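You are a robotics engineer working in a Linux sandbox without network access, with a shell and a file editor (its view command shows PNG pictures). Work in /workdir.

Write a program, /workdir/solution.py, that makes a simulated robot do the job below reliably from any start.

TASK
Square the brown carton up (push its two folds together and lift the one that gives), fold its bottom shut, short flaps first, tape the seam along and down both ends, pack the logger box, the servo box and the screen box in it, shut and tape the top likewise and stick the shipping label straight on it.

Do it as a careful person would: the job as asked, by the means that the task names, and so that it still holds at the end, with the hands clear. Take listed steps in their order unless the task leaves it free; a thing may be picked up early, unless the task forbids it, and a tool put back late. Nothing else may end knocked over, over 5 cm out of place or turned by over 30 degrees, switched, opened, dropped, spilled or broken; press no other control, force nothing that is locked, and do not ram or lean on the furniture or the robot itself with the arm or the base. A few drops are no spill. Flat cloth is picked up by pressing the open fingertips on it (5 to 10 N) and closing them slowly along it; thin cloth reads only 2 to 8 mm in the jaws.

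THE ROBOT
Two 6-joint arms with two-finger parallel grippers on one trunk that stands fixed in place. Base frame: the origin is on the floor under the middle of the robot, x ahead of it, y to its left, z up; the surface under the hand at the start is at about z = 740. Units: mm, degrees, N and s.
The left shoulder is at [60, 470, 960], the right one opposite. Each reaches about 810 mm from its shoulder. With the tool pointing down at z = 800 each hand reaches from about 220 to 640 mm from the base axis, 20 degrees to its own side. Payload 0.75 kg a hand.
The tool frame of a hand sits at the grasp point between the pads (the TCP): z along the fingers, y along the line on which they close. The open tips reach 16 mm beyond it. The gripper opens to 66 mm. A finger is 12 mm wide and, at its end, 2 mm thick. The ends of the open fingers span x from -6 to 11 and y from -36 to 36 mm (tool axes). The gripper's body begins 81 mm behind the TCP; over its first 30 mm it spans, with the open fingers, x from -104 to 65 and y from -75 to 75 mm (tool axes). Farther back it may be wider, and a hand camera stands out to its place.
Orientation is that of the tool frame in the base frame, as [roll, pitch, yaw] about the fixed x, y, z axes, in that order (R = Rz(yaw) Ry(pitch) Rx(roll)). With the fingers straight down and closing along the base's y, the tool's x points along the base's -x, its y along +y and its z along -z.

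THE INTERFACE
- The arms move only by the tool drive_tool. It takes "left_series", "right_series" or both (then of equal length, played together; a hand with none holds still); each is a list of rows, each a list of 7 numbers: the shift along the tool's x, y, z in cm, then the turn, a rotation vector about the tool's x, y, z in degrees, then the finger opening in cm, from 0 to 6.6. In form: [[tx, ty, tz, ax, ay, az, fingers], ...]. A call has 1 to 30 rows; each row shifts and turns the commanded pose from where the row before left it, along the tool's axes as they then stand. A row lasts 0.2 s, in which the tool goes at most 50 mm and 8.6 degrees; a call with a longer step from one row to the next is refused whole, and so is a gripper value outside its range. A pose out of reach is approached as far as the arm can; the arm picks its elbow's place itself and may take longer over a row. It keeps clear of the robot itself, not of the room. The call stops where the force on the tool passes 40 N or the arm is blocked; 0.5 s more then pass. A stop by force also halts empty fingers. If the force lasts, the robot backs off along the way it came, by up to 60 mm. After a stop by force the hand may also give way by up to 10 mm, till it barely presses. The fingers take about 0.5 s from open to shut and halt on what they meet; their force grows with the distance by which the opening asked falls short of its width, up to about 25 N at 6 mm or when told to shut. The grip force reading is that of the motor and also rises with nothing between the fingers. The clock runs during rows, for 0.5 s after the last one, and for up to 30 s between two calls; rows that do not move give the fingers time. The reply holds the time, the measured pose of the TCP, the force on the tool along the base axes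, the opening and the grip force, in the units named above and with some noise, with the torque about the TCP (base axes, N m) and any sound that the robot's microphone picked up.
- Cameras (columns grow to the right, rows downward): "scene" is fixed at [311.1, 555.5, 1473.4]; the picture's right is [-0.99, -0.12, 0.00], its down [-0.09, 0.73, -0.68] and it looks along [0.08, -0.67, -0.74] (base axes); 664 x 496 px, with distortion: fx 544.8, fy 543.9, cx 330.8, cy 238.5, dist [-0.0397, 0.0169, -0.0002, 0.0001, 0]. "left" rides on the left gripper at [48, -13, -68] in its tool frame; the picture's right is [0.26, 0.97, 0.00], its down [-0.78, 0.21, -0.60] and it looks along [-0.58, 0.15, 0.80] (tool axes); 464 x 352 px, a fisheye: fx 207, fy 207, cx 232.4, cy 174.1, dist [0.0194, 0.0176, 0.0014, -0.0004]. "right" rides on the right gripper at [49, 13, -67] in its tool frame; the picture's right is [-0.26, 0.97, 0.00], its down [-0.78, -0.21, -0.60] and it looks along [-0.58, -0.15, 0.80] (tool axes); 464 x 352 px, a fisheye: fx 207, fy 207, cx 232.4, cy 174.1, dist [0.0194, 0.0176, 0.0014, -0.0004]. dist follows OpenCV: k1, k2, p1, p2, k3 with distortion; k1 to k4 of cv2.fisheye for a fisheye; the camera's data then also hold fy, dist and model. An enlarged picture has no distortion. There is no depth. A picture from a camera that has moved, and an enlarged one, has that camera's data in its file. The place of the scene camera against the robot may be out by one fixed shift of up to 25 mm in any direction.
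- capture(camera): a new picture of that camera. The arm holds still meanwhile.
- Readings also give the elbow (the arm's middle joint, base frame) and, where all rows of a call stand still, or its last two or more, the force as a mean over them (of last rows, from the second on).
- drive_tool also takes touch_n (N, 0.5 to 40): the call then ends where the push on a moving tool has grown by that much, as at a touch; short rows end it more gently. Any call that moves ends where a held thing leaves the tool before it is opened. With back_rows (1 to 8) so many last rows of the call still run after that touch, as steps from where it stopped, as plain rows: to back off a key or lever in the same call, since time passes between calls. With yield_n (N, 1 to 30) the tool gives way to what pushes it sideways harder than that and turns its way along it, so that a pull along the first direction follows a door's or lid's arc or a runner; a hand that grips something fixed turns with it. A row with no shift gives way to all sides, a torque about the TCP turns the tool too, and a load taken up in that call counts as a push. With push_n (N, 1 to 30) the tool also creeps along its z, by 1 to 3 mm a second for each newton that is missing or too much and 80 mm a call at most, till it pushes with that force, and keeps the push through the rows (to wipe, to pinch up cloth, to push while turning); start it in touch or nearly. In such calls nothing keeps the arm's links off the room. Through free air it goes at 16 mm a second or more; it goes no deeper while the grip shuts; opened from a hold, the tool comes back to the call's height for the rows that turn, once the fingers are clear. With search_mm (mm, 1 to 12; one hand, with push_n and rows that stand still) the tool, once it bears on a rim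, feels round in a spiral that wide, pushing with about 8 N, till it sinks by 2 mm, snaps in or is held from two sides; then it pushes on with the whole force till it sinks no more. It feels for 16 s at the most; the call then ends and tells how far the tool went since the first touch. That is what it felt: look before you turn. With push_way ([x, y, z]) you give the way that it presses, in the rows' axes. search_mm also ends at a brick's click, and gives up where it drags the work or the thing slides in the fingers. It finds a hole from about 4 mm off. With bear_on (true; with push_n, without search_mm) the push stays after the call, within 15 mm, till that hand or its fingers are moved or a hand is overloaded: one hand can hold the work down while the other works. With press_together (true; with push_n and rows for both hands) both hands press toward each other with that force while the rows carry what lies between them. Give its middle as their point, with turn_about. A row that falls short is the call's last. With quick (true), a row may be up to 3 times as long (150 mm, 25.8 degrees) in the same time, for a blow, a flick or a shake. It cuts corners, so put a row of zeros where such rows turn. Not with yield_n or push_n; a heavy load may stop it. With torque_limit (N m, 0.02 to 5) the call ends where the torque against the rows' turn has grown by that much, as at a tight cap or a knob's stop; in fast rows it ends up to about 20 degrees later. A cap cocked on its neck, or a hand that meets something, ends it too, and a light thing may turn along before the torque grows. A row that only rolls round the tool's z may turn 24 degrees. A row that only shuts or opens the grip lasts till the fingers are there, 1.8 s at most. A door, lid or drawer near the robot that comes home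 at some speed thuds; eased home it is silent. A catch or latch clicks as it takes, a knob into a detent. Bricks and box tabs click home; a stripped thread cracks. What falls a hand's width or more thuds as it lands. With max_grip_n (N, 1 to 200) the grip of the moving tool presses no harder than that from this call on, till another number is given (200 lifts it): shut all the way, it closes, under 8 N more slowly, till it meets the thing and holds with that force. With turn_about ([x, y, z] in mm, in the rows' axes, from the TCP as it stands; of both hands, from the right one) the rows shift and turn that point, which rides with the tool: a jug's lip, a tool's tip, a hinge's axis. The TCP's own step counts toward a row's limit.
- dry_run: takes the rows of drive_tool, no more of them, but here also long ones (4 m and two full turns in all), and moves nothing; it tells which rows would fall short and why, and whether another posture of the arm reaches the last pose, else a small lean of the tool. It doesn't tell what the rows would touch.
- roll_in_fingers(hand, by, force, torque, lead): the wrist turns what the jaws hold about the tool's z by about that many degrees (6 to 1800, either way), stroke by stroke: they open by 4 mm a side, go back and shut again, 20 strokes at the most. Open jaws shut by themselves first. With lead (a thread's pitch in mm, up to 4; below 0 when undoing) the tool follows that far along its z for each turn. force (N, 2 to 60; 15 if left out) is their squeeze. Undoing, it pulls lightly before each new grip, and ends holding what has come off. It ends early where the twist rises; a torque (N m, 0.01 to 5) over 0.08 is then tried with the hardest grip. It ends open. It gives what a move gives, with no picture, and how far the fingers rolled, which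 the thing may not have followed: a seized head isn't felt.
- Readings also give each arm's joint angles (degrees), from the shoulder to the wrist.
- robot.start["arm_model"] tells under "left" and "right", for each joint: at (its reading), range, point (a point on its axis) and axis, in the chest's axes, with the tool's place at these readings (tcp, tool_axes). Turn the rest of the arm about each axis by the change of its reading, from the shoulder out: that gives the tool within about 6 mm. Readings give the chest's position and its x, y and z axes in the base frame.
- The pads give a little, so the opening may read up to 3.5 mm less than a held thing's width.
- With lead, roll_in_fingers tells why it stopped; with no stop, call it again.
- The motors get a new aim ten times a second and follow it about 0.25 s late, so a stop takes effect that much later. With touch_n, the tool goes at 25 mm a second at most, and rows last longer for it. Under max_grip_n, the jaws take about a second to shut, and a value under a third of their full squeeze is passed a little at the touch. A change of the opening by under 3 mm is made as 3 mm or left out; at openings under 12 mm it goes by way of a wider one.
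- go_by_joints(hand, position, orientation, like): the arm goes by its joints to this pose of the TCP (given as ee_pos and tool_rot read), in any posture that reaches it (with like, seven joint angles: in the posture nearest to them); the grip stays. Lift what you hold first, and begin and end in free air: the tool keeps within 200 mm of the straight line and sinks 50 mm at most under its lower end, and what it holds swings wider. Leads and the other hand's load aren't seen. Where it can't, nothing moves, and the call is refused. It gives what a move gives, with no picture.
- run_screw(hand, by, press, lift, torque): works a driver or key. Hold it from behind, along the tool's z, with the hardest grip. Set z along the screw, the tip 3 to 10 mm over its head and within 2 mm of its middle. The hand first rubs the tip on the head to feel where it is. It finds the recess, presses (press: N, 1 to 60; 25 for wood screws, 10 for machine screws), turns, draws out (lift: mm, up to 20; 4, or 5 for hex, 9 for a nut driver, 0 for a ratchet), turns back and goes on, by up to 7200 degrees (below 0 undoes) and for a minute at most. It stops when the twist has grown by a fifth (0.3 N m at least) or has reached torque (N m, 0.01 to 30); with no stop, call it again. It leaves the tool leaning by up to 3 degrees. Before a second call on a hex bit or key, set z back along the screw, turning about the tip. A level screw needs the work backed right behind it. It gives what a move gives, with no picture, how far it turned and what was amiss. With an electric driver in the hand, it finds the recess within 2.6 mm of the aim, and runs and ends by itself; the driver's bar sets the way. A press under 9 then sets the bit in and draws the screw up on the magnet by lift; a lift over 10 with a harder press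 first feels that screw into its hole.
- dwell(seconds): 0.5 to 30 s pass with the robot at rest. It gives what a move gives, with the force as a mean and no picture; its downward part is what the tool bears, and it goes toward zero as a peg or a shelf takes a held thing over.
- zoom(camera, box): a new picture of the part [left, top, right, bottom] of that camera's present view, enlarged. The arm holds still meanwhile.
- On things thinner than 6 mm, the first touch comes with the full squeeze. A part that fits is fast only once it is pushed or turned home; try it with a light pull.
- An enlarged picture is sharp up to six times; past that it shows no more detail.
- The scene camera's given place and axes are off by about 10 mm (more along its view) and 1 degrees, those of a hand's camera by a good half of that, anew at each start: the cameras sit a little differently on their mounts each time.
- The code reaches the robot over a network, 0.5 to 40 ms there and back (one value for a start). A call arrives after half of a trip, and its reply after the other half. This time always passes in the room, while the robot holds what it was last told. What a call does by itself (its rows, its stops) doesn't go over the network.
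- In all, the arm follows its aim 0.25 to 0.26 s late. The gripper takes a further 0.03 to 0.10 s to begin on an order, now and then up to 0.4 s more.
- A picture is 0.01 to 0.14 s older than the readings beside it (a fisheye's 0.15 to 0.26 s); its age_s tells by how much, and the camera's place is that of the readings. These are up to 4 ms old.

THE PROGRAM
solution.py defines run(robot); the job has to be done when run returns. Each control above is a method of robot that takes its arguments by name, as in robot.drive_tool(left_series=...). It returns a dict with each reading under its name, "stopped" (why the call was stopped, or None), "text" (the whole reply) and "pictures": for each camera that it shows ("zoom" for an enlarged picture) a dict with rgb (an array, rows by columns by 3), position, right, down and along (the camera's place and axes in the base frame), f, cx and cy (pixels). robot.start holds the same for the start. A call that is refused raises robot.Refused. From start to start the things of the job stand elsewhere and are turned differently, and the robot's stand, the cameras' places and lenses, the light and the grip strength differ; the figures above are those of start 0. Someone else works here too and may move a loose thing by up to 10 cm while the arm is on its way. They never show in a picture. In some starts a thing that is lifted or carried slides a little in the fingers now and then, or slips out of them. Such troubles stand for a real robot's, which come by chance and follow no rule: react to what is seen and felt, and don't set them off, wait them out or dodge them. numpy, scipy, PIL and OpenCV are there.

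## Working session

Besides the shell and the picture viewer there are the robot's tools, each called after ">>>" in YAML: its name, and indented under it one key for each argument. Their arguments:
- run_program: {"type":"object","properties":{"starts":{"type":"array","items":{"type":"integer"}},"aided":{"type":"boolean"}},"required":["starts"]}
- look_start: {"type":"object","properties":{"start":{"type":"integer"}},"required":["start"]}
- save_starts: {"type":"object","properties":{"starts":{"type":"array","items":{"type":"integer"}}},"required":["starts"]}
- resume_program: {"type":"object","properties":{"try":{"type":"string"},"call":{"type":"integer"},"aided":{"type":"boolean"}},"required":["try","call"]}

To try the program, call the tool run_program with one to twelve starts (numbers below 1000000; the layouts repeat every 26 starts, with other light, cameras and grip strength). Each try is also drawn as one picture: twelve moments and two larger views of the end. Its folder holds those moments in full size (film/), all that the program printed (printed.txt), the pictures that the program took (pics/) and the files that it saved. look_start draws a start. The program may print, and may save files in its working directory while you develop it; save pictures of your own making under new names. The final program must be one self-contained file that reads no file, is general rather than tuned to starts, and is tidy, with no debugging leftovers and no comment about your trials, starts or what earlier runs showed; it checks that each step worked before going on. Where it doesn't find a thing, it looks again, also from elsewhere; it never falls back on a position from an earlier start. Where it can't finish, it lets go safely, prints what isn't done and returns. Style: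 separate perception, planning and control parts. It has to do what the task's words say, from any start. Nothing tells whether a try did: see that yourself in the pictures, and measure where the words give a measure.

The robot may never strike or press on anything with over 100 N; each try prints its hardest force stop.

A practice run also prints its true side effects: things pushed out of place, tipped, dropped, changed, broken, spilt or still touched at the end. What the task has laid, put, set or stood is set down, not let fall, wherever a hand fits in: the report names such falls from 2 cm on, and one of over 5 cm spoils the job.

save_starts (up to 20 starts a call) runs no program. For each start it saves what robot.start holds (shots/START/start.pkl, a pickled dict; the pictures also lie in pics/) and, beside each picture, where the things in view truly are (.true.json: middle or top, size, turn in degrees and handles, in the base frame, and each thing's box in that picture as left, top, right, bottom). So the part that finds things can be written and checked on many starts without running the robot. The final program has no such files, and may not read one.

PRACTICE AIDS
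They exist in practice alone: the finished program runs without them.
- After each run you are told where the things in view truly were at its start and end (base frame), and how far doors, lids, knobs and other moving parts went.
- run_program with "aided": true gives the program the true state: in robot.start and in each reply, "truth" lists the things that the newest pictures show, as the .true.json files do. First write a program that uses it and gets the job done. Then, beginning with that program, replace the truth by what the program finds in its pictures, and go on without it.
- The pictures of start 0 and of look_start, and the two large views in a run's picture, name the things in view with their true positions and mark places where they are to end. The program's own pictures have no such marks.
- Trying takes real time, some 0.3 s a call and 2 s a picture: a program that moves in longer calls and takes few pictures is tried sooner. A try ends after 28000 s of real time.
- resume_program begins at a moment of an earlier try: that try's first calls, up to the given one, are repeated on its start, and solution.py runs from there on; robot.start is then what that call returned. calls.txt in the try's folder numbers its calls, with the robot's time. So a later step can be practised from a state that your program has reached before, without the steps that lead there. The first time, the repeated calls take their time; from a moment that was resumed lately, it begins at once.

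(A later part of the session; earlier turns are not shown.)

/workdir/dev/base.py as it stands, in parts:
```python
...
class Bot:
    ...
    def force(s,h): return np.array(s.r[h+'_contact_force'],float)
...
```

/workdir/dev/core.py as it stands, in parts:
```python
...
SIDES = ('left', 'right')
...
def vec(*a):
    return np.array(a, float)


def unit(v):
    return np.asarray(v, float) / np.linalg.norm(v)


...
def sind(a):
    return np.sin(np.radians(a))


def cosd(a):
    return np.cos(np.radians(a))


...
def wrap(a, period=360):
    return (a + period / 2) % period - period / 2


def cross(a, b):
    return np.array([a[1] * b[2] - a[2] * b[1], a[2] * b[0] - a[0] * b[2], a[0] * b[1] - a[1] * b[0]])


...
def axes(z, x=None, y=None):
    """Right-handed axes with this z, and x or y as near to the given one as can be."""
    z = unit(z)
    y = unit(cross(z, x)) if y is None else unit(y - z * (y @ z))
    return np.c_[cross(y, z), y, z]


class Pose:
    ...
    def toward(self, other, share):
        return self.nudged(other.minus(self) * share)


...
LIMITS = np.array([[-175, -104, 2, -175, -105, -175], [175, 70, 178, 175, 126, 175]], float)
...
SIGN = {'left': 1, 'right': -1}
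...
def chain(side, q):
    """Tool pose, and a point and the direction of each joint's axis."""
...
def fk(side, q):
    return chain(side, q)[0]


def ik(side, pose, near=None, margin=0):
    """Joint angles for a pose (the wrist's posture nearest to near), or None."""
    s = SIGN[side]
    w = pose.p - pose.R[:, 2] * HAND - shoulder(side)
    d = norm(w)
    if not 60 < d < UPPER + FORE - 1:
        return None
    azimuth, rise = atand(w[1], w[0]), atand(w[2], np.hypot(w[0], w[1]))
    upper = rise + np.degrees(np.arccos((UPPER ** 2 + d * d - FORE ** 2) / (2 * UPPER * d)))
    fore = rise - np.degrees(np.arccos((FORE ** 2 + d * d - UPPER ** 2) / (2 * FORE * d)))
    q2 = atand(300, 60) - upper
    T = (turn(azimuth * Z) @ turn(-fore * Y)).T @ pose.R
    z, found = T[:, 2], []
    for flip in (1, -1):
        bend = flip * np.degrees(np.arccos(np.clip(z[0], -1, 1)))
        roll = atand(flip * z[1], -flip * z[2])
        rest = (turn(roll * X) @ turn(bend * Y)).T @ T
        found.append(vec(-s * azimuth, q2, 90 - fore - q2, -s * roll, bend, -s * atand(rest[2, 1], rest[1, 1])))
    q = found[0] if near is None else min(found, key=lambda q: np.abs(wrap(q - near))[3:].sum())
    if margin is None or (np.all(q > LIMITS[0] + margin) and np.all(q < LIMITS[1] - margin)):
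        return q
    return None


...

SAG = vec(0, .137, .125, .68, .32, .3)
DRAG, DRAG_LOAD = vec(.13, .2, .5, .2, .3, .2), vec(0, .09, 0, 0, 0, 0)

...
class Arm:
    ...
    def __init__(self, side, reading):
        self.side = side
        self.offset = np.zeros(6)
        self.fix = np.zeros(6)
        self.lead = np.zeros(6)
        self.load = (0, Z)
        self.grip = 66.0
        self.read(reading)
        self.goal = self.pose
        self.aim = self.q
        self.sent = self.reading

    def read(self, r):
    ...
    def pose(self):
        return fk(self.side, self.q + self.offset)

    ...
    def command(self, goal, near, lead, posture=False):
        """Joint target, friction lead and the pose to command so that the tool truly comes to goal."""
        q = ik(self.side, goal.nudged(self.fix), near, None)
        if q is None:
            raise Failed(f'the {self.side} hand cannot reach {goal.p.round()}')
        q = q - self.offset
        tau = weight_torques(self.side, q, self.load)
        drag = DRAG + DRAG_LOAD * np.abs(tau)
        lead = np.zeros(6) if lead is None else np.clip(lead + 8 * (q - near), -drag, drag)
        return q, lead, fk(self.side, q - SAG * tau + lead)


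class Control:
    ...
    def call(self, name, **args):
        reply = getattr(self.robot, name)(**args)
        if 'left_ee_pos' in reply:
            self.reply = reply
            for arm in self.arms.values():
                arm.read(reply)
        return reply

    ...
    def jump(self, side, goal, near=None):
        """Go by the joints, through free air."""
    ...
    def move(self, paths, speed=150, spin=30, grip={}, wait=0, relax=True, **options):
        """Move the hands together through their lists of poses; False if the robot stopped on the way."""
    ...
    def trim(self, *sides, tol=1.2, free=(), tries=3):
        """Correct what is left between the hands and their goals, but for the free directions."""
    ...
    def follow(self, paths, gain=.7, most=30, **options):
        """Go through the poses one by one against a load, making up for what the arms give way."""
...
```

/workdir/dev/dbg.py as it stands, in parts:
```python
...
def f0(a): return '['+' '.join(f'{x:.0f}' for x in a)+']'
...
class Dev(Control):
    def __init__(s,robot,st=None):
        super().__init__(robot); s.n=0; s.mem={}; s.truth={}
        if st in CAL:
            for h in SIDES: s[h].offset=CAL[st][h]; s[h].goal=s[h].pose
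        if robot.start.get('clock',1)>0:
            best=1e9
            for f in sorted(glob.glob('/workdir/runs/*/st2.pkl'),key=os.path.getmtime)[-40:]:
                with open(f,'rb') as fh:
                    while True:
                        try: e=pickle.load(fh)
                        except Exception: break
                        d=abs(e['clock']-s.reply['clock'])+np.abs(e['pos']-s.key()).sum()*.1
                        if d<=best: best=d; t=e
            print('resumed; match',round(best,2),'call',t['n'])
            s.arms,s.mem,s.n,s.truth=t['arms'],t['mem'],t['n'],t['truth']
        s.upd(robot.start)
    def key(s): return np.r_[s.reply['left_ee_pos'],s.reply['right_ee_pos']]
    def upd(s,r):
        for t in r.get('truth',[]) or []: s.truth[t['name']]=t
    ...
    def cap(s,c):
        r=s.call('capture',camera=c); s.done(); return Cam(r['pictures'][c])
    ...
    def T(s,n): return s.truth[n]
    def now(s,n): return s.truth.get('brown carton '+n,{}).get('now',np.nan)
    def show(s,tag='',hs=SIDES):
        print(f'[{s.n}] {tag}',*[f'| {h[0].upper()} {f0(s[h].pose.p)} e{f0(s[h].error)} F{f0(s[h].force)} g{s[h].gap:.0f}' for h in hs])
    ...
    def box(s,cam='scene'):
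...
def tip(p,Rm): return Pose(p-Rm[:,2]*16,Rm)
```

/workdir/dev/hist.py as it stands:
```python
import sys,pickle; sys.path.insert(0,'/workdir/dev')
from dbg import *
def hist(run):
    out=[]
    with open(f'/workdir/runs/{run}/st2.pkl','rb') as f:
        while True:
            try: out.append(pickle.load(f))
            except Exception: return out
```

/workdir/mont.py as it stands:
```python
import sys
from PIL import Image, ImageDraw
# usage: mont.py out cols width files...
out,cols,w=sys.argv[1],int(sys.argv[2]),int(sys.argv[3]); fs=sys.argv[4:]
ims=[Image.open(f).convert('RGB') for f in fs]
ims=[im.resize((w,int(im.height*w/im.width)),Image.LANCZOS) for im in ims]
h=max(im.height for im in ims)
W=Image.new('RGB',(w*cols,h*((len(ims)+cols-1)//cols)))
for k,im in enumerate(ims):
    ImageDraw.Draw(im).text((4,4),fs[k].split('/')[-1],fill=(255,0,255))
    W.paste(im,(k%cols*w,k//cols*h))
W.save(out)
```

```bash
cd /workdir
cat > solution.py <<'E'
import sys; sys.path.insert(0,'/workdir/dev')
from dbg import *
def run(robot):
    c=Dev(robot,0); L,R=c['left'],c['right']
    c.move(dict(right=R.goal+vec(0,-100,200),left=L.goal+Z*60))
    B=c.box(); u,v,w=B.R.T
    t=unit(Z-Y)
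    def hold(B,gap,tau=30): return {h:B@tip(vec(-SIGN[h]*(113.5+gap+6*sind(tau)),0,8),axes(SIGN[h]*X*cosd(tau)-t*sind(tau),x=-t)) for h in SIDES}
    for h in SIDES: c.jump(h,hold(B,25)[h]+Z*90)
    c.move(hold(B,15),grip=dict(left=66,right=66)); c.trim(*SIDES); c.show('near')
    c.move(hold(B,-10),speed=30); c.show('clamped'); c.box()
    up=B+Z*80; end=Pose((320,0,740+120.5+35),np.c_[-Y,-Z,X])
    P=[up]+[up.toward(end,k/8) for k in range(1,9)]
    c.move({h:[hold(p,-10)[h] for p in P] for h in SIDES},speed=100,spin=30); c.show('up'); c.box()
    end=end-Z*35
    c.move(hold(end,-10),speed=50); c.show('down'); c.box()
    c.move(hold(end,25),speed=50); B=c.box(); u,v,w=B.R.T
    def arc(H,n):
        def at(phi):
            r=np.interp(phi,[0,90,135],[64,64,50]); d=Z*cosd(phi)+n*sind(phi); o=Z*sind(phi)-n*cosd(phi); a=np.interp(phi,[0,90,135],[50,45,28])
            return tip(H+d*r+o*5,axes(-Z*cosd(a)+n*sind(a),x=-n))
        return at
    A=dict(left=arc(B.at(-111.75,-41.7,0),u),right=arc(B.at(111.75,-41.7,0),-u))
    c.move({h:A[h](-20) for h in SIDES},grip=dict(left=56,right=56)); c.trim(*SIDES); c.cap('scene')
    nw=lambda:f"{c.now('left bottom flap')}/{c.now('right bottom flap')}"
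    for p in range(0,146,9):
        c.follow({h:[A[h](p)] for h in SIDES},speed=60); print(p,nw(),c.now('left wall'),f0(L.force),f0(R.force),f0(L.fix[:3]),f0(R.fix[:3]))
        if max(L.force[2],R.force[2])>22: break
    c.box()
    for h in SIDES: c[h].fix[:]=0
    c.move({h:[A[h](q) for q in range(p,50,-15)] for h in SIDES},speed=60)
    c.move({h:c[h].goal+Z*70+SIGN[h]*Y*50 for h in SIDES}); c.box()
E
```

```text
(no output)
```

>>> resume_program:
  try: "025_start0"
  call: 71
  aided: true

```text
start 0: the program crashed; ended at 95 s after 16 calls; force stops 0; side effects: none; picture: runs/032_start0/film.png
truly, at the start (base frame, mm): brown carton middle [324.0, -44.0, 742.0], turned -94.0 degrees; logger box middle [542.0, 143.0, 760.0], turned -27.0 degrees; brown carton inside top [284.0, -41.0, 818.0], turned -94.0 degrees; servo box middle [605.0, -196.0, 757.0], turned 141.0 degrees; screen box middle [520.0, -31.0, 755.0], turned 75.0 degrees; shipping label middle [539.0, -321.0, 815.0], turned -87.0 degrees; brown carton back top flap middle [396.0, -200.0, 751.0], turned to 0.0 degrees (shut 90.0, open 0.0); brown carton back wall middle [312.0, -194.0, 751.0], turned to 178.0 degrees (shut 90.0, open 0.0); brown carton back bottom flap middle [229.0, -187.0, 751.0], turned to 0.0 degrees (shut 90.0, open 0.0); brown carton front top flap middle [407.0, -51.0, 742.0], turned to 0.0 degrees (shut 90.0, open 0.0); label feeder middle [565.0, -320.0, 777.0], turned -87.0 degrees; brown carton left top flap middle [406.0, -15.0, 748.0], turned to 0.0 degrees (shut 90.0, open 0.0); brown carton left wall middle [327.0, -9.0, 748.0], turned to 2.0 degrees (shut 90.0, open 0.0); brown carton front bottom flap middle [240.0, -38.0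, 742.0], turned to 0.0 degrees (shut 90.0, open 0.0); brown carton left bottom flap middle [247.0, -3.0, 748.0], turned to 0.0 degrees (shut 90.0, open 0.0); red tape gun middle [458.0, -501.0, 769.0], turned 3.0 degrees
truly, at the end (base frame, mm): brown carton middle [346.0, 1.0, 742.0], turned -94.0 degrees; logger box middle [542.0, 143.0, 760.0], turned -27.0 degrees; servo box middle [605.0, -196.0, 757.0], turned 141.0 degrees; screen box middle [520.0, -31.0, 755.0], turned 75.0 degrees; shipping label middle [539.0, -321.0, 815.0], turned -87.0 degrees; brown carton right wall middle [337.0, -111.0, 819.0], turned to 90.0 degrees (shut 90.0, open 0.0); brown carton left wall middle [354.0, 113.0, 819.0], turned to 90.0 degrees (shut 90.0, open 0.0); brown carton right top flap middle [417.0, -117.0, 819.0], turned to -0.0 degrees (shut 90.0, open 0.0); brown carton left bottom flap middle [274.0, 119.0, 819.0], turned to 0.0 degrees (shut 90.0, open 0.0); brown carton right bottom flap middle [257.0, -104.0, 819.0], turned to -0.0 degrees (shut 90.0, open 0.0); brown carton left top flap middle [434.0, 106.0, 819.0], turned to 0.0 degrees (shut 90.0, open 0.0); brown carton back wall middle [346.0, 1.0, 895.0], turned to 90.0 degrees (shut 90.0, open 0.0); brown carton back top flap middle [429.0, -5.0, 895.0], turned to 0.0 degrees (shut 90.0, open 0.0); brown carton back bottom flap middle [262.0, 8.0, 895.0], turned to 0.0 degrees (shut 90.0, open 0.0); brown carton front top flap middle [429.0, -6.0, 742.0], turned to 0.6 degrees (shut 90.0, open 0.0); brown carton front bottom flap middle [262.0, 7.0, 742.0], turned to 0.1 degrees (shut 90.0, open 0.0)
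truly, parts that move: brown carton back top flap turns from 90 (shut) to 0 (open) degrees: 0 at the start, 0 to 0 on the way, 0 at the end; brown carton back wall turns from 90 (shut) to 0 (open) degrees: 178 at the start, 87.4 to 178 on the way, 90 at the end; brown carton back bottom flap turns from 90 (shut) to 0 (open) degrees: 0 at the start, 0 to 0 on the way, 0 at the end; brown carton front top flap turns from 90 (shut) to 0 (open) degrees: 0 at the start, 0 to 0.6 on the way, 0.6 at the end; brown carton left top flap turns from 90 (shut) to 0 (open) degrees: 0 at the start, 0 to 0 on the way, 0 at the end; brown carton left wall turns from 90 (shut) to 0 (open) degrees: 2 at the start, 2 to 92.6 on the way, 90 at the end; brown carton front bottom flap turns from 90 (shut) to 0 (open) degrees: 0 at the start, 0 to 0.1 on the way, 0.1 at the end; brown carton left bottom flap turns from 90 (shut) to 0 (open) degrees: 0 at the start, 0 to 0 on the way, 0 at the end
-3] g66 | R [336 -127 827] e[6 -9 -5 -1 0 -1] F[0 -7 -0] g66
     box [346 1 819] u[-0.08, -1.0, 0.0] v[1.0, -0.08, -0.0] th91 bot(f,r,b,l) 0 -0 0 0 top 1 -0 0 0 res 0.9
[80] >> left hand out of reach, approached as far as the arm can: row 7 (row 7: joint 6 at its end (1 is at the shoulder); short by 0.0 mm and 5.0 degrees)
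[80] up | L [355 132 908] e[21 12 7 -2 -82 -2] F[-2 8 -6] g66 | R [337 -126 910] e[3 -6 9 -4 -74 -3] F[-2 -6 -9] g66
     box [346 1 819] u[-0.08, -1.0, 0.0] v[1.0, -0.08, 0.0] th90 bot(f,r,b,l) 0 -0 0 0 top 1 -0 0 0 res 1.1
[82] >> left hand out of reach, approached as far as the arm can: row 2 (row 2: joint 6 at its end (1 is at the shoulder); short by 10.0 mm and 1.0 degrees)
[82] down | L [369 131 909] e[35 10 43 -2 -82 -1] F[-7 10 4] g66 | R [360 -129 910] e[27 -9 44 -4 -75 -3] F[-10 -11 2] g66
     box [346 1 819] u[-0.08, -1.0, 0.0] v[1.0, -0.08, -0.0] th90 bot(f,r,b,l) 0 -0 0 0 top 1 -0 0 0 res 1.3
     box [346 1 819] u[-0.08, -1.0, 0.0] v[1.0, -0.08, -0.0] th90 bot(f,r,b,l) 0 -0 0 0 top 1 -0 0 0 res 1.3
[86] >> right hand out of reach, approached as far as the arm can: row 6 (row 6: joint 4 at its end (1 is at the shoulder); short by 5.0 mm and 3.0 degrees)
Traceback (most recent call last):
  File "solution.py", line 24, in run
    c.move({h:A[h](-20) for h in SIDES},grip=dict(left=56,right=56)); c.trim(*SIDES); c.cap('scene')
                                                                      ~~~~~~^^^^^^^^
  File "/workdir/dev/core.py", line 299, in trim
    if not off or not self.move({s: None for s in off}):
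                      ~~~~~~~~~^^^^^^^^^^^^^^^^^^^^^^^^
  File "/workdir/dev/core.py", line 275, in move
    stopped = self.call('drive_tool', **series, **options)['stopped']
              ~~~~~~~~~^^^^^^^^^^^^^^^^^^^^^^^^^^^^^^^^^^^
  File "/workdir/dev/dbg.py", line 29, in call
    s.n+=1; r=super().call(name,**k); s.upd(r)
              ~~~~~~~~~~~~^^^^^^^^^^
  File "/workdir/dev/core.py", line 225, in call
    reply = getattr(self.robot, name)(**args)
Refused: row 1 steps farther than a row can; nothing moved
```

```bash
cd /workdir && head -8 runs/032_start0/printed.txt; cd dev; python3 - <<'E'
from hist import *
for e in hist('032_start0')[:9]:
    print(e['n'],*[f"{f0(A.q)} {f0(A.pose.p)} e{f0(A.error)}" for A in e['arms'].values()])
E
```

```text
resumed; match 0.05 call 71
     box [345 2 819] u[-0.08, -1.0, 0.0] v[1.0, -0.08, -0.0] th93 bot(f,r,b,l) - -0 0 0 top - -0 0 0 res 1.1
[77] near | L [350 147 832] e[-1 0 -0 -0 0 0] F[-1 0 -2] g66 | R [329 -144 833] e[0 -1 1 0 -0 -0] F[0 0 -1] g66
[78] clamped | L [355 130 827] e[6 8 -6 1 0 1] F[-0 5 -3] g66 | R [336 -127 827] e[6 -9 -5 -1 0 -1] F[0 -7 -0] g66
     box [346 1 819] u[-0.08, -1.0, 0.0] v[1.0, -0.08, -0.0] th91 bot(f,r,b,l) 0 -0 0 0 top 1 -0 0 0 res 0.9
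[80] >> left hand out of reach, approached as far as the arm can: row 7 (row 7: joint 6 at its end (1 is at the shoulder); short by 0.0 mm and 5.0 degrees)
[80] up | L [355 132 908] e[21 12 7 -2 -82 -2] F[-2 8 -6] g66 | R [337 -126 910] e[3 -6 9 -4 -74 -3] F[-2 -6 -9] g66
     box [346 1 819] u[-0.08, -1.0, 0.0] v[1.0, -0.08, 0.0] th90 bot(f,r,b,l) 0 -0 0 0 top 1 -0 0 0 res 1.1
72 [22 -7 111 48 66 7] [347 210 1056] e[-0 0 -3 -0 0 0] [-18 -17 125 47 86 -27] [314 -397 1040] e[-3 -0 2 2 -1 -0]
73 [22 -7 111 48 66 7] [347 210 1056] e[-0 0 -3 -0 0 0] [-18 -17 125 47 86 -27] [314 -397 1040] e[-3 -0 2 2 -1 -0]
74 [30 10 137 121 49 164] [354 156 929] e[3 -1 6 -0 -1 -0] [-18 -17 125 47 86 -27] [314 -397 1040] e[-3 -0 2 1 -1 -0]
75 [30 10 137 121 49 164] [354 156 928] e[2 -1 5 -0 -1 0] [39 5 144 145 42 144] [331 -152 928] e[2 1 5 0 -1 0]
76 [32 29 135 133 59 147] [352 147 833] e[1 -0 1 0 -0 -0] [41 28 142 156 59 131] [329 -144 833] e[0 -1 1 0 -0 -0]
77 [32 30 135 134 60 146] [350 147 832] e[-1 0 -0 -0 0 0] [41 28 142 156 59 131] [329 -144 833] e[0 -1 1 0 -0 -0]
78 [35 31 133 138 57 146] [355 130 827] e[6 8 -6 1 0 1] [43 29 139 159 56 131] [336 -127 827] e[6 -9 -5 -1 0 -1]
79 [35 31 133 138 57 146] [355 130 827] e[6 8 -6 1 0 1] [43 29 139 159 56 131] [336 -127 827] e[6 -9 -5 -1 0 -1]
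80 [34 14 133 121 45 174] [355 132 908] e[21 12 7 -2 -82 -2] [40 9 136 129 34 173] [337 -126 910] e[3 -6 9 -4 -74 -3]
```

```bash
cd /workdir && ls runs/032_start0/film; tail -18 runs/032_start0/calls.txt | head -14; python3 mont.py tmp/m.png 3 500 $(ls runs/032_start0/film/* | sed -n 5,10p)
```

```text
00_76s.png
01_76s.png
02_76s.png
03_79s.png
04_84s.png
05_89s.png
06_89s.png
07_91s.png
08_92s.png
09_94s.png
10_94s.png
11_95s.png
69 74.9 s drive_tool
70 76.0 s drive_tool
71 76.0 s capture
72 78.6 s drive_tool
73 78.6 s capture
74 81.3 s go_by_joints
75 84.2 s go_by_joints
76 85.9 s drive_tool
77 87.0 s drive_tool
78 89.0 s drive_tool
79 89.0 s capture
80 91.0 s drive_tool
81 91.0 s capture
82 92.0 s drive_tool
```

View /workdir/tmp/m.png

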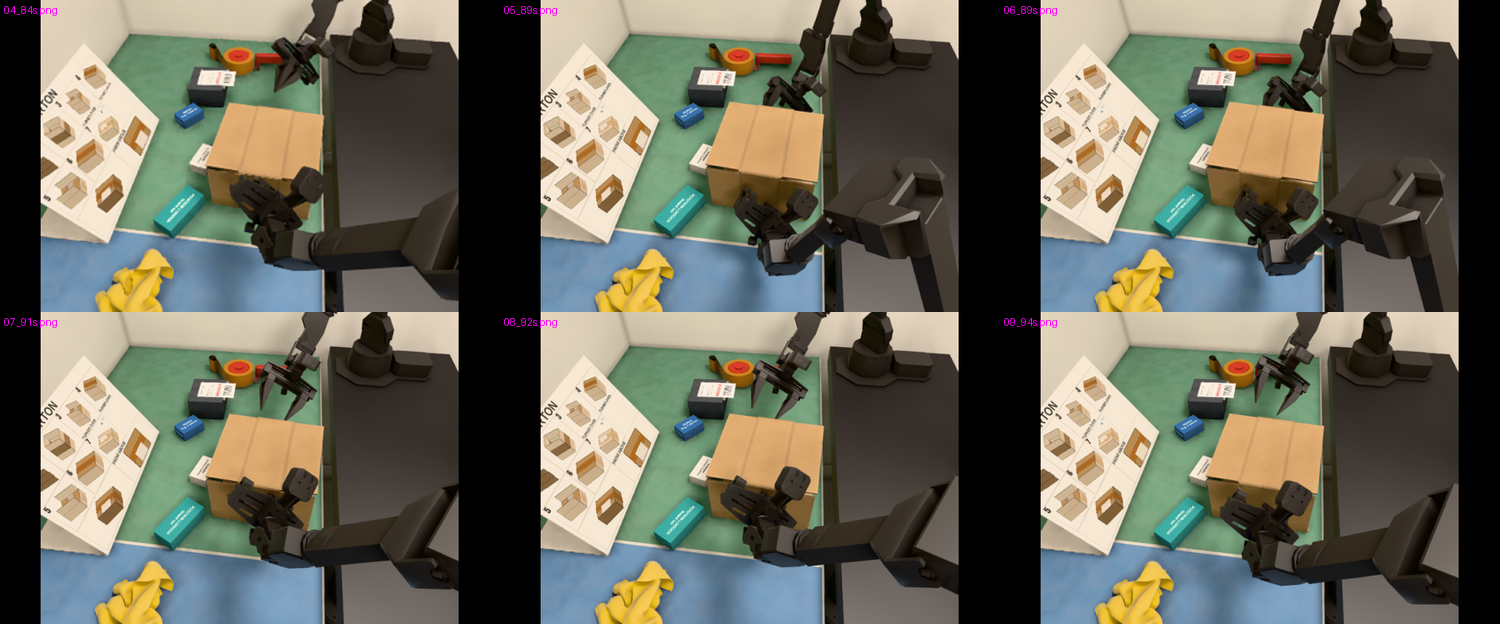

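```bash
cd /workdir && python3 - <<'E'
s=open('dev/core.py').read()
s=s.replace('''SAG = vec(0, .137, .125, .68, .32, .3)
''','''def posture(side, poses, now=None):
    """(room to the joints' ends in degrees, first joint angles) of the wrist posture that suits a path best."""
    found = []
    for near in (vec(0, 0, 0, 0, 90, 0), vec(0, 0, 0, 0, -90, 0)) if now is None else (now,):
        room, path = 60, []
        for pose in poses:
            q = ik(side, pose, path[-1] if path else near, None, by_bend=not path and now is None)
            if q is None:
                room = -360
                break
            step = np.abs(q - path[-1]).max() if path else 0
            room = min(room, *(q - LIMITS[0]), *(LIMITS[1] - q), 2 * (q[2] - 20), 90 - step)
            path.append(q)
        found.append((room - .02 * np.abs([q[3:] for q in path] or 0).mean(), path[0] if path else None))
    return max(found, key=lambda f: f[0])


SAG, GIVE = vec(0, .137, .125, .68, .32, .3), vec(.73, .17, .15, .62, .31, 3)
''')
s=s.replace("def ik(side, pose, near=None, margin=0):","def ik(side, pose, near=None, margin=0, by_bend=False):")
s=s.replace("min(found, key=lambda q: np.abs(wrap(q - near))[3:].sum())","min(found, key=lambda q: np.abs(wrap(q - near))[[4] if by_bend else [3, 4, 5]].sum())")
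s=s.replace('''        self.load = (0, Z)
        self.grip''','''        self.load = (0, Z)
        self.push = (np.zeros(3), 16 * Z)
        self.grip''')
s=s.replace('''        return q, lead, fk(self.side, q - SAG * tau + lead)''','''        tool, points, dirs = chain(self.side, q)
        force, point = self.push
        press = np.cross(dirs, tool.at(point) - points) @ force / 1000
        return q, lead, fk(self.side, q - SAG * tau + GIVE * press + lead)''')
open('dev/core.py','w').write(s)
s=open('dev/dbg.py').read()
s=s.replace("        s.upd(robot.start)\n","        for a in s.arms.values():\n            if not hasattr(a,'push'): a.push=(np.zeros(3),16*Z)\n        s.upd(robot.start)\n")
open('dev/dbg.py','w').write(s)
s=open('solution.py').read()
s=s.replace("""    for h in SIDES: c.jump(h,hold(B,25)[h]+Z*90)
""","""    up=B+Z*80; end=Pose((320,0,740+120.5+35),np.c_[-Y,-Z,X])
    P=[up]+[up.toward(end,k/8) for k in range(1,9)]
    for h in SIDES:
        m,q=posture(h,[hold(p,0)[h] for p in [B]+P]); print(h,m,q); c.jump(h,hold(B,25)[h]+Z*90,q)
""")
s=s.replace("""    c.move(hold(B,-10),speed=30); c.show('clamped'); c.box()
    up=B+Z*80; end=Pose((320,0,740+120.5+35),np.c_[-Y,-Z,X])
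    P=[up]+[up.toward(end,k/8) for k in range(1,9)]
""","""    c.move(hold(B,0),speed=30)
    for f in (4,8,12):
        for h in SIDES: c[h].push=(SIGN[h]*u*f,16*Z)
        c.move(hold(B,0),speed=30); c.show(f'clamped {f}')
    c.move(hold(up,0),speed=60); c.show('lift'); c.box()
    c.call('dwell',seconds=10); c.box()
""").replace("hold(p,-10)","hold(p,0)").replace("hold(end,-10)","hold(end,0)").replace("    c.move(hold(end,25),speed=50);","    for h in SIDES: c[h].push=(0*u,16*Z)\n    c.move(hold(end,0),speed=50); c.move(hold(end,25),speed=50);")
s=s.replace("    c.move({h:A[h](-20) for h in SIDES},grip=dict(left=56,right=56));","    for h in SIDES:\n        m,q=posture(h,[A[h](p) for p in range(-20,140,20)]); print(h,m,q); c.jump(h,A[h](-20)+SIGN[h]*Y*20,q)\n    c.move({h:A[h](-20) for h in SIDES},grip=dict(left=56,right=56));")
s=s.replace("c.move(hold(end,25),speed=50);","c.move(hold(end,70),speed=80);")
open('solution.py','w').write(s)
E
```

```text
(no output)
```

>>> resume_program:
  try: "025_start0"
  call: 71
  aided: true

```text
start 0: the program ran to its end; ended at 143 s after 46 calls; force stops 8, the hardest at 50 N; side effects: none; picture: runs/033_start0/film.png
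truly, at the start (base frame, mm): brown carton middle [324.0, -44.0, 742.0], turned -94.0 degrees; logger box middle [542.0, 143.0, 760.0], turned -27.0 degrees; brown carton inside top [284.0, -41.0, 818.0], turned -94.0 degrees; servo box middle [605.0, -196.0, 757.0], turned 141.0 degrees; screen box middle [520.0, -31.0, 755.0], turned 75.0 degrees; shipping label middle [539.0, -321.0, 815.0], turned -87.0 degrees; brown carton back top flap middle [396.0, -200.0, 751.0], turned to 0.0 degrees (shut 90.0, open 0.0); brown carton back wall middle [312.0, -194.0, 751.0], turned to 178.0 degrees (shut 90.0, open 0.0); brown carton back bottom flap middle [229.0, -187.0, 751.0], turned to 0.0 degrees (shut 90.0, open 0.0); brown carton front top flap middle [407.0, -51.0, 742.0], turned to 0.0 degrees (shut 90.0, open 0.0); label feeder middle [565.0, -320.0, 777.0], turned -87.0 degrees; brown carton left top flap middle [406.0, -15.0, 748.0], turned to 0.0 degrees (shut 90.0, open 0.0); brown carton left wall middle [327.0, -9.0, 748.0], turned to 2.0 degrees (shut 90.0, open 0.0); brown carton front bottom flap middle [240.0, -38.0, 742.0], turned to 0.0 degrees (shut 90.0, open 0.0); brown carton left bottom flap middle [247.0, -3.0, 748.0], turned to 0.0 degrees (shut 90.0, open 0.0); red tape gun middle [458.0, -501.0, 769.0], turned 3.0 degrees
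truly, at the end (base frame, mm): brown carton middle [365.0, 50.0, 742.0], turned -95.0 degrees; logger box middle [549.0, 137.0, 760.0], turned -21.0 degrees; brown carton inside top [325.0, 53.0, 818.0], turned -95.0 degrees; servo box middle [605.0, -196.0, 757.0], turned 141.0 degrees; screen box middle [520.0, -31.0, 755.0], turned 75.0 degrees; shipping label middle [539.0, -321.0, 815.0], turned -87.0 degrees; brown carton back bottom flap middle [271.0, -66.0, 832.0], turned to -1.0 degrees (shut 90.0, open 0.0); brown carton back wall middle [355.0, -73.0, 831.0], turned to 145.4 degrees (shut 90.0, open 0.0); brown carton right wall middle [351.0, -122.0, 785.0], turned to 34.6 degrees (shut 90.0, open 0.0); brown carton left bottom flap middle [289.0, 105.0, 787.0], turned to 1.4 degrees (shut 90.0, open 0.0); brown carton left wall middle [369.0, 99.0, 788.0], turned to 34.6 degrees (shut 90.0, open 0.0); brown carton back top flap middle [438.0, -80.0, 831.0], turned to 0.1 degrees (shut 90.0, open 0.0); brown carton left top flap middle [449.0, 93.0, 788.0], turned to -0.6 degrees (shut 90.0, open 0.0); brown carton front bottom flap middle [281.0, 57.0, 742.0], turned to 0.2 degrees (shut 90.0, open 0.0); brown carton front top flap middle [448.0, 43.0, 742.0], turned to 1.1 degrees (shut 90.0, open 0.0); label feeder middle [565.0, -320.0, 777.0], turned -87.0 degrees
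truly, parts that move: brown carton back top flap turns from 90 (shut) to 0 (open) degrees: 0 at the start, 0 to 0.1 on the way, 0.1 at the end; brown carton back wall turns from 90 (shut) to 0 (open) degrees: 178 at the start, 87.4 to 178 on the way, 145.4 at the end; brown carton back bottom flap turns from 90 (shut) to 0 (open) degrees: 0 at the start, -5.9 to 0 on the way, -1 at the end; brown carton front top flap turns from 90 (shut) to 0 (open) degrees: 0 at the start, 0 to 5.3 on the way, 1.1 at the end; brown carton left top flap turns from 90 (shut) to 0 (open) degrees: 0 at the start, -0.6 to 0.1 on the way, -0.6 at the end; brown carton left wall turns from 90 (shut) to 0 (open) degrees: 2 at the start, 2 to 92.6 on the way, 34.6 at the end; brown carton front bottom flap turns from 90 (shut) to 0 (open) degrees: 0 at the start, -2.5 to 0.7 on the way, 0.2 at the end; brown carton left bottom flap turns from 90 (shut) to 0 (open) degrees: 0 at the start, 0 to 4 on the way, 1.4 at the end
 box [331 2 823] u[-0.03, -1.0, 0.0] v[0.99, -0.03, -0.1] th92 bot(f,r,b,l) 0 -0 0 0 top 5 -0 0 0 res 1.2
     box [322 -1 819] u[-0.04, -1.0, -0.0] v[1.0, -0.04, -0.0] th90 bot(f,r,b,l) 0 -0 0 0 top 1 -0 0 0 res 1.2
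left 42.81568290017638 [ 35.5   7.4 133.9 -96.9 -40.2  54.3]
right 38.88978107834494 [ 38.9   4.8 137.9 -88.7 -35.2  52.2]
0 0.0/-0.0 89.9 [-6 7 2] [-7 -7 3] [-0 0 1] [-0 0 2]
9 4.0/3.4 89.8 [-7 15 1] [-7 -15 1] [-5 -6 3] [-5 7 5]
18 1.6/1.2 48.1 [-6 7 3] [-7 -8 2] [-2 -3 2] [-2 4 4]
27 1.6/1.2 41.7 [-7 7 2] [-6 -8 1] [0 -1 1] [-2 3 4]
36 1.3/1.2 35.7 [-6 9 4] [-5 -10 2] [-1 -2 1] [-2 3 3]
45 1.1/2.1 29.6 [-6 9 4] [-6 -11 3] [-2 -3 -0] [-3 3 2]
54 0.9/4.7 20.9 [-4 11 6] [-7 -17 6] [-6 -4 -0] [-7 5 1]
63 1.5/2.9 5.5 [-4 12 3] [-5 -14 7] [-7 -6 2] [-7 4 -0]
72 1.6/3.3 2.0 [-7 24 10] [-10 -30 13] [-12 -10 3] [-14 9 -3]
[106] STOP stopped in row 1 (right hand): the force on the tool passed its limit at 50 N (the readings are from after the
81 1.6/3.7 2.0 [6 -6 -2] [2 -2 -5] [-12 -10 3] [-14 9 -3]
[107] STOP stopped in row 3 (right hand): the force on the tool passed its limit at 46 N (the readings are from after the
90 1.7/5.2 2.0 [-1 1 1] [2 2 -1] [-12 -10 3] [-14 9 -3]
[108] STOP stopped in row 4 (right hand): the force on the tool passed its limit at 50 N (the readings are from after the
99 1.8/6.0 2.0 [1 -2 1] [4 -1 -1] [-12 -10 3] [-14 9 -3]
[109] STOP stopped in row 4 (right hand): the force on the tool passed its limit at 41 N (the readings are from after the
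108 1.8/5.2 2.0 [2 -2 1] [6 4 -5] [-12 -10 3] [-14 9 -3]
[110] STOP stopped in row 5 (right hand): the force on the tool passed its limit at 46 N (the readings are from after the
117 1.8/5.4 2.0 [4 -3 2] [5 1 -2] [-12 -10 3] [-14 9 -3]
[111] STOP stopped in row 6 (right hand): the force on the tool passed its limit at 40 N (the readings are from after the
126 2.3/4.5 2.0 [4 -3 -0] [6 3 -5] [-12 -10 3] [-14 9 -3]
[112] STOP stopped in row 6 (right hand): the force on the tool passed its limit at 46 N (the readings are from after the
135 2.8/3.4 2.0 [3 -4 2] [5 3 -2] [-12 -10 3] [-14 9 -3]
[113] STOP stopped in row 6 (right hand): the arm was blocked (hand on something outside); the commanded pose is now the 
144 2.5/3.1 2.0 [-0 2 -1] [-2 -4 -1] [-12 -10 3] [-14 9 -3]
     box [386 47 828] u[0.03, -0.9, 0.44] v[1.0, 0.03, -0.01] th2 bot(f,r,b,l) -2 3 -3 2 top 0 -0 - -0 res 1.1
     box [360 -11 786] u[-0.08, -1.0, 0.0] v[1.0, -0.08, -0.0] th35 bot(f,r,b,l) 0 1 -1 1 top - -0 0 -1 res 1.2
```

```bash
cd /workdir && head -18 runs/033_start0/printed.txt
```

```text
resumed; match 0.05 call 71
     box [345 2 819] u[-0.08, -1.0, 0.0] v[1.0, -0.08, -0.0] th93 bot(f,r,b,l) - -0 0 0 top - -0 0 0 res 1.1
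left 31.736787354797134 [ 34.6  29.5 134.6 -42.7 -57.1 -37.7]
right 31.800775409169 [ 43.2  28.  140.1 -22.5 -58.2 -44.3]
[77] near | L [351 147 833] e[0 -0 1 -0 0 -0] F[0 -1 -0] g66 | R [329 -143 832] e[-0 -0 -0 0 -0 0] F[-0 -0 2] g66
[79] clamped 4 | L [348 130 832] e[-1 -3 -0 -0 0 -0] F[3 -1 -5] g66 | R [330 -127 830] e[-0 1 -2 0 0 -0] F[0 -1 -6] g66
[80] clamped 8 | L [348 129 833] e[-1 -3 0 -0 0 -0] F[3 3 -0] g66 | R [329 -127 830] e[-1 1 -2 0 1 -0] F[-2 -7 -5] g66
[81] clamped 12 | L [348 129 832] e[-2 -3 -0 -0 0 -0] F[2 7 -6] g66 | R [329 -127 830] e[-1 1 -3 0 1 -0] F[1 -8 -8] g66
[82] lift | L [345 129 912] e[-5 -3 -1 0 -1 -1] F[3 9 -2] g66 | R [326 -126 909] e[-4 2 -3 -1 -1 1] F[1 -7 -2] g66
     box [346 1 819] u[-0.06, -1.0, 0.0] v[1.0, -0.06, -0.0] th90 bot(f,r,b,l) 0 -0 0 0 top 1 -0 0 0 res 1.2
     box [346 1 819] u[-0.06, -1.0, 0.0] v[1.0, -0.06, -0.0] th90 bot(f,r,b,l) 0 -0 0 0 top 1 -0 0 0 res 1.2
[86] up | L [346 131 921] e[12 0 20 -3 -3 1] F[1 13 17] g63 | R [344 -127 922] e[10 3 21 3 -3 -1] F[4 -10 17] g63
     box [329 2 822] u[-0.03, -1.0, 0.0] v[1.0, -0.03, -0.08] th91 bot(f,r,b,l) 0 -0 0 0 top 4 -0 0 0 res 1.1
[88] STOP stopped in row 3 (left hand): the force on the tool passed its limit at 44 N (the readings are from after the 
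[88] down | L [349 132 921] e[0 0 0 0 0 0] F[1 2 -4] g62 | R [346 -127 922] e[13 3 21 5 -3 -1] F[-1 -3 2] g64
     box [331 2 823] u[-0.03, -1.0, 0.0] v[0.99, -0.03, -0.1] th92 bot(f,r,b,l) 0 -0 0 0 top 5 -0 0 0 res 1.2
     box [322 -1 819] u[-0.04, -1.0, -0.0] v[1.0, -0.04, -0.0] th90 bot(f,r,b,l) 0 -0 0 0 top 1 -0 0 0 res 1.2
left 42.81568290017638 [ 35.5   7.4 133.9 -96.9 -40.2  54.3]
```

```bash
cd /workdir && cat > solution.py <<'E'
import sys; sys.path.insert(0,'/workdir/dev')
from dbg import *
def run(robot):
    c=Dev(robot,0); L,R=c['left'],c['right']
    t=unit(Z-Y)
    def hold(B,gap,tau,t): return {h:B@tip(vec(-SIGN[h]*(113.5+gap+6*sind(tau)),0,8),axes(SIGN[h]*X*cosd(tau)-t*sind(tau),x=-t)) for h in SIDES}
    zc=lambda:f0(c.T('brown carton left wall')['centre'])+f0(c.T('brown carton right wall')['centre'])
    B=c.box(); u=B.R[:,0]
    for tau,g,f,t in ((30,66,12,t),(30,66,22,t),(0,66,15,Z),(30,0,15,Z)):
        if (tau,f)!=(30,12):
            for h in SIDES: c[h].push=(0*u,16*Z)
            c.move({h:None for h in SIDES}); c.move({h:c[h].goal-SIGN[h]*u*15 for h in SIDES}); B=c.box(); u=B.R[:,0]
            c.move(hold(B,12,tau,t),grip=dict(left=g,right=g)); c.move(hold(B,-1,tau,t),speed=30)
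            for h in SIDES: c[h].push=(SIGN[h]*u*f,16*Z)
            c.move(hold(B,-1,tau,t))
        c.cap('right'); c.cap('scene'); c.show(f'{tau} {g} {f}')
        for dz in (5,10,20,30):
            c.move(hold(B+Z*dz,-1,tau,t),speed=50,relax=False); print(dz,f'{L.pose.p[2]:.0f} {R.pose.p[2]:.0f}',zc(),f0(L.force),f0(R.force))
        c.call('dwell',seconds=3); print(zc())
        c.move(hold(B+Z*10,-1,tau,t),speed=50)
E
```

```text
(no output)
```

>>> resume_program:
  try: "033_start0"
  call: 81
  aided: true

```text
start 0: the program ran to its end; ended at 144 s after 51 calls; force stops 0; side effects: parcel right is still touched; parcel left is still touched; picture: runs/034_start0/film.png
truly, at the start (base frame, mm): brown carton middle [324.0, -44.0, 742.0], turned -94.0 degrees; logger box middle [542.0, 143.0, 760.0], turned -27.0 degrees; brown carton inside top [284.0, -41.0, 818.0], turned -94.0 degrees; servo box middle [605.0, -196.0, 757.0], turned 141.0 degrees; screen box middle [520.0, -31.0, 755.0], turned 75.0 degrees; shipping label middle [539.0, -321.0, 815.0], turned -87.0 degrees; brown carton back top flap middle [396.0, -200.0, 751.0], turned to 0.0 degrees (shut 90.0, open 0.0); brown carton back wall middle [312.0, -194.0, 751.0], turned to 178.0 degrees (shut 90.0, open 0.0); brown carton back bottom flap middle [229.0, -187.0, 751.0], turned to 0.0 degrees (shut 90.0, open 0.0); brown carton front top flap middle [407.0, -51.0, 742.0], turned to 0.0 degrees (shut 90.0, open 0.0); label feeder middle [565.0, -320.0, 777.0], turned -87.0 degrees; brown carton left top flap middle [406.0, -15.0, 748.0], turned to 0.0 degrees (shut 90.0, open 0.0); brown carton left wall middle [327.0, -9.0, 748.0], turned to 2.0 degrees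 (shut 90.0, open 0.0); brown carton front bottom flap middle [240.0, -38.0, 742.0], turned to 0.0 degrees (shut 90.0, open 0.0); brown carton left bottom flap middle [247.0, -3.0, 748.0], turned to 0.0 degrees (shut 90.0, open 0.0); red tape gun middle [458.0, -501.0, 769.0], turned 3.0 degrees
truly, at the end (base frame, mm): brown carton middle [344.0, 4.0, 742.0], turned -86.0 degrees; logger box middle [542.0, 143.0, 760.0], turned -27.0 degrees; servo box middle [605.0, -196.0, 757.0], turned 141.0 degrees; screen box middle [520.0, -31.0, 755.0], turned 75.0 degrees; shipping label middle [539.0, -321.0, 815.0], turned -87.0 degrees; brown carton right wall middle [352.0, -108.0, 819.0], turned to 89.1 degrees (shut 90.0, open 0.0); brown carton left wall middle [336.0, 115.0, 819.0], turned to 89.1 degrees (shut 90.0, open 0.0); brown carton right top flap middle [431.0, -103.0, 818.0], turned to -0.0 degrees (shut 90.0, open 0.0); brown carton left bottom flap middle [256.0, 109.0, 819.0], turned to 0.0 degrees (shut 90.0, open 0.0); brown carton left top flap middle [416.0, 120.0, 819.0], turned to 0.0 degrees (shut 90.0, open 0.0); brown carton right bottom flap middle [272.0, -114.0, 818.0], turned to -0.0 degrees (shut 90.0, open 0.0); brown carton back wall middle [344.0, 2.0, 895.0], turned to 90.9 degrees (shut 90.0, open 0.0); brown carton back top flap middle [427.0, 8.0, 895.0], turned to 0.0 degrees (shut 90.0, open 0.0); brown carton back bottom flap middle [260.0, -4.0, 895.0], turned to 0.0 degrees (shut 90.0, open 0.0); brown carton front top flap middle [427.0, 10.0, 743.0], turned to 1.2 degrees (shut 90.0, open 0.0); brown carton front bottom flap middle [260.0, -1.0, 742.0], turned to 0.7 degrees (shut 90.0, open 0.0)
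truly, parts that move: brown carton back top flap turns from 90 (shut) to 0 (open) degrees: 0 at the start, 0 to 0 on the way, 0 at the end; brown carton back wall turns from 90 (shut) to 0 (open) degrees: 178 at the start, 87.4 to 178 on the way, 90.9 at the end; brown carton back bottom flap turns from 90 (shut) to 0 (open) degrees: 0 at the start, 0 to 0 on the way, 0 at the end; brown carton front top flap turns from 90 (shut) to 0 (open) degrees: 0 at the start, 0 to 1.4 on the way, 1.2 at the end; brown carton left top flap turns from 90 (shut) to 0 (open) degrees: 0 at the start, 0 to 0 on the way, 0 at the end; brown carton left wall turns from 90 (shut) to 0 (open) degrees: 2 at the start, 2 to 92.6 on the way, 89.1 at the end; brown carton front bottom flap turns from 90 (shut) to 0 (open) degrees: 0 at the start, 0 to 0.7 on the way, 0.7 at the end; brown carton left bottom flap turns from 90 (shut) to 0 (open) degrees: 0 at the start, 0 to 0 on the way, 0 at the end
resumed; match 0.05 call 81
     box [346 1 819] u[-0.08, -1.0, 0.0] v[1.0, -0.08, -0.0] th90 bot(f,r,b,l) 0 -0 0 0 top 1 -0 0 0 res 0.9
[84] 30 66 12 | L [348 129 832] e[-2 -3 -0 -0 0 -0] F[2 7 -6] g66 | R [329 -127 830] e[-1 1 -3 0 1 -0] F[1 -8 -8] g66
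5 836 835 [354 112 819][337 -111 819] [-2 10 -10] [3 -5 -13]
10 842 839 [353 111 819][338 -112 819] [6 5 -11] [6 -6 -13]
20 852 849 [353 111 819][338 -112 819] [6 5 -11] [4 -5 -12]
30 861 858 [353 112 819][338 -111 819] [7 5 -10] [5 -5 -13]
[353 112 819][338 -111 819]
     box [346 1 819] u[-0.06, -1.0, -0.0] v[1.0, -0.06, 0.0] th89 bot(f,r,b,l) 0 -0 0 0 top 1 -0 0 0 res 1.2
[98] 30 66 22 | L [346 129 832] e[-2 -1 -0 -0 0 -0] F[2 16 -0] g66 | R [332 -127 831] e[-1 1 -1 0 0 -0] F[3 -15 -4] g66
5 836 834 [352 112 819][342 -111 819] [7 13 -13] [5 -11 -14]
10 844 842 [342 99 817][365 -104 905] [1 -1 -9] [-1 -1 -10]
20 856 854 [343 99 816][365 -99 915] [2 -1 -9] [2 1 -12]
30 866 865 [342 100 816][363 -96 919] [4 -2 -8] [4 3 -11]
[342 101 816][362 -96 919]
     box [349 4 818] u[0.07, -1.0, 0.0] v[1.0, 0.07, 0.0] th82 bot(f,r,b,l) 0 -0 0 0 top 1 -0 0 0 res 1.3
[112] 0 66 15 | L [340 134 823] e[0 2 -2 -0 1 0] F[2 15 -8] g66 | R [358 -125 825] e[0 -1 -2 0 0 0] F[-1 -15 0] g66
5 829 827 [339 115 824][355 -108 820] [5 12 -12] [8 -11 -12]
10 833 832 [339 115 829][355 -108 826] [4 12 -14] [7 -12 -13]
20 843 842 [339 115 838][355 -108 836] [4 12 -12] [8 -12 -12]
30 852 852 [339 115 848][355 -108 846] [5 10 -12] [9 -10 -12]
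[338 115 848][354 -108 847]
     box [344 4 819] u[0.07, -1.0, -0.0] v[1.0, 0.07, 0.0] th90 bot(f,r,b,l) 1 -0 0 0 top 1 -0 0 0 res 1.1
[126] 30 0 15 | L [333 132 833] e[-2 -0 -2 0 0 -0] F[-3 14 2] g0 | R [352 -124 833] e[-1 1 -1 0 0 0] F[5 -12 -3] g0
5 839 837 [336 115 819][351 -108 819] [6 8 -9] [10 -7 -10]
10 843 841 [336 115 819][351 -108 819] [6 8 -10] [9 -7 -10]
20 854 851 [336 115 819][351 -108 819] [7 7 -9] [9 -7 -9]
30 864 860 [336 115 819][351 -108 819] [4 6 -8] [7 -7 -9]
[336 115 819][351 -108 819]
```

```bash
cd /workdir
cat > solution.py <<'E'
import sys; sys.path.insert(0,'/workdir/dev')
from dbg import *
def run(robot):
    c=Dev(robot,0); L,R=c['left'],c['right']
    def hold(B,gap,tau,sg,g): return {h:B@tip(vec(-SIGN[h]*(113.5+gap+6*sind(tau)),0,36),axes(SIGN[h]*X*cosd(tau)-Z*sind(tau),x=sg*Z)) for h in SIDES}
    zc=lambda:f"{c.T('brown carton left wall')['centre'][2]:.0f}/{c.T('brown carton right wall')['centre'][2]:.0f}"
    B=c.box(); u=B.R[:,0]; last=0
    for tau,sg,g in ((5,-1,50),(10,-1,50),(15,-1,50),(20,-1,50),(8,1,50),(15,1,50),(25,1,50)):
        for h in SIDES: c[h].push=(0*u,16*Z)
        c.move({h:None for h in SIDES}); c.move({h:c[h].goal-SIGN[h]*u*15 for h in SIDES}); B=c.box(); u=B.R[:,0]
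        if sg!=last:
            c.move({h:c[h].goal-SIGN[h]*u*20+Z*80 for h in SIDES})
            for h in SIDES: P=hold(B,30,tau,sg,g)[h]+Z*60; c.jump(h,P,posture(h,[P])[1])
        last=sg
        c.move(hold(B,12,tau,sg,g),grip=dict(left=g,right=g)); c.trim(*SIDES); c.move(hold(B,-1,tau,sg,g),speed=30)
        for h in SIDES: c[h].push=(SIGN[h]*u*10,16*Z)
        c.move(hold(B,-1,tau,sg,g)); c.cap('right'); c.cap('scene'); out=[]
        for dz in (10,20):
            c.move(hold(B+Z*dz,-1,tau,sg,g),speed=50,relax=False); out.append(zc())
        c.call('dwell',seconds=3); print('>>>',tau,sg,out,zc())
        c.move(hold(B,-1,tau,sg,g),speed=50)
E
```

```text
(no output)
```

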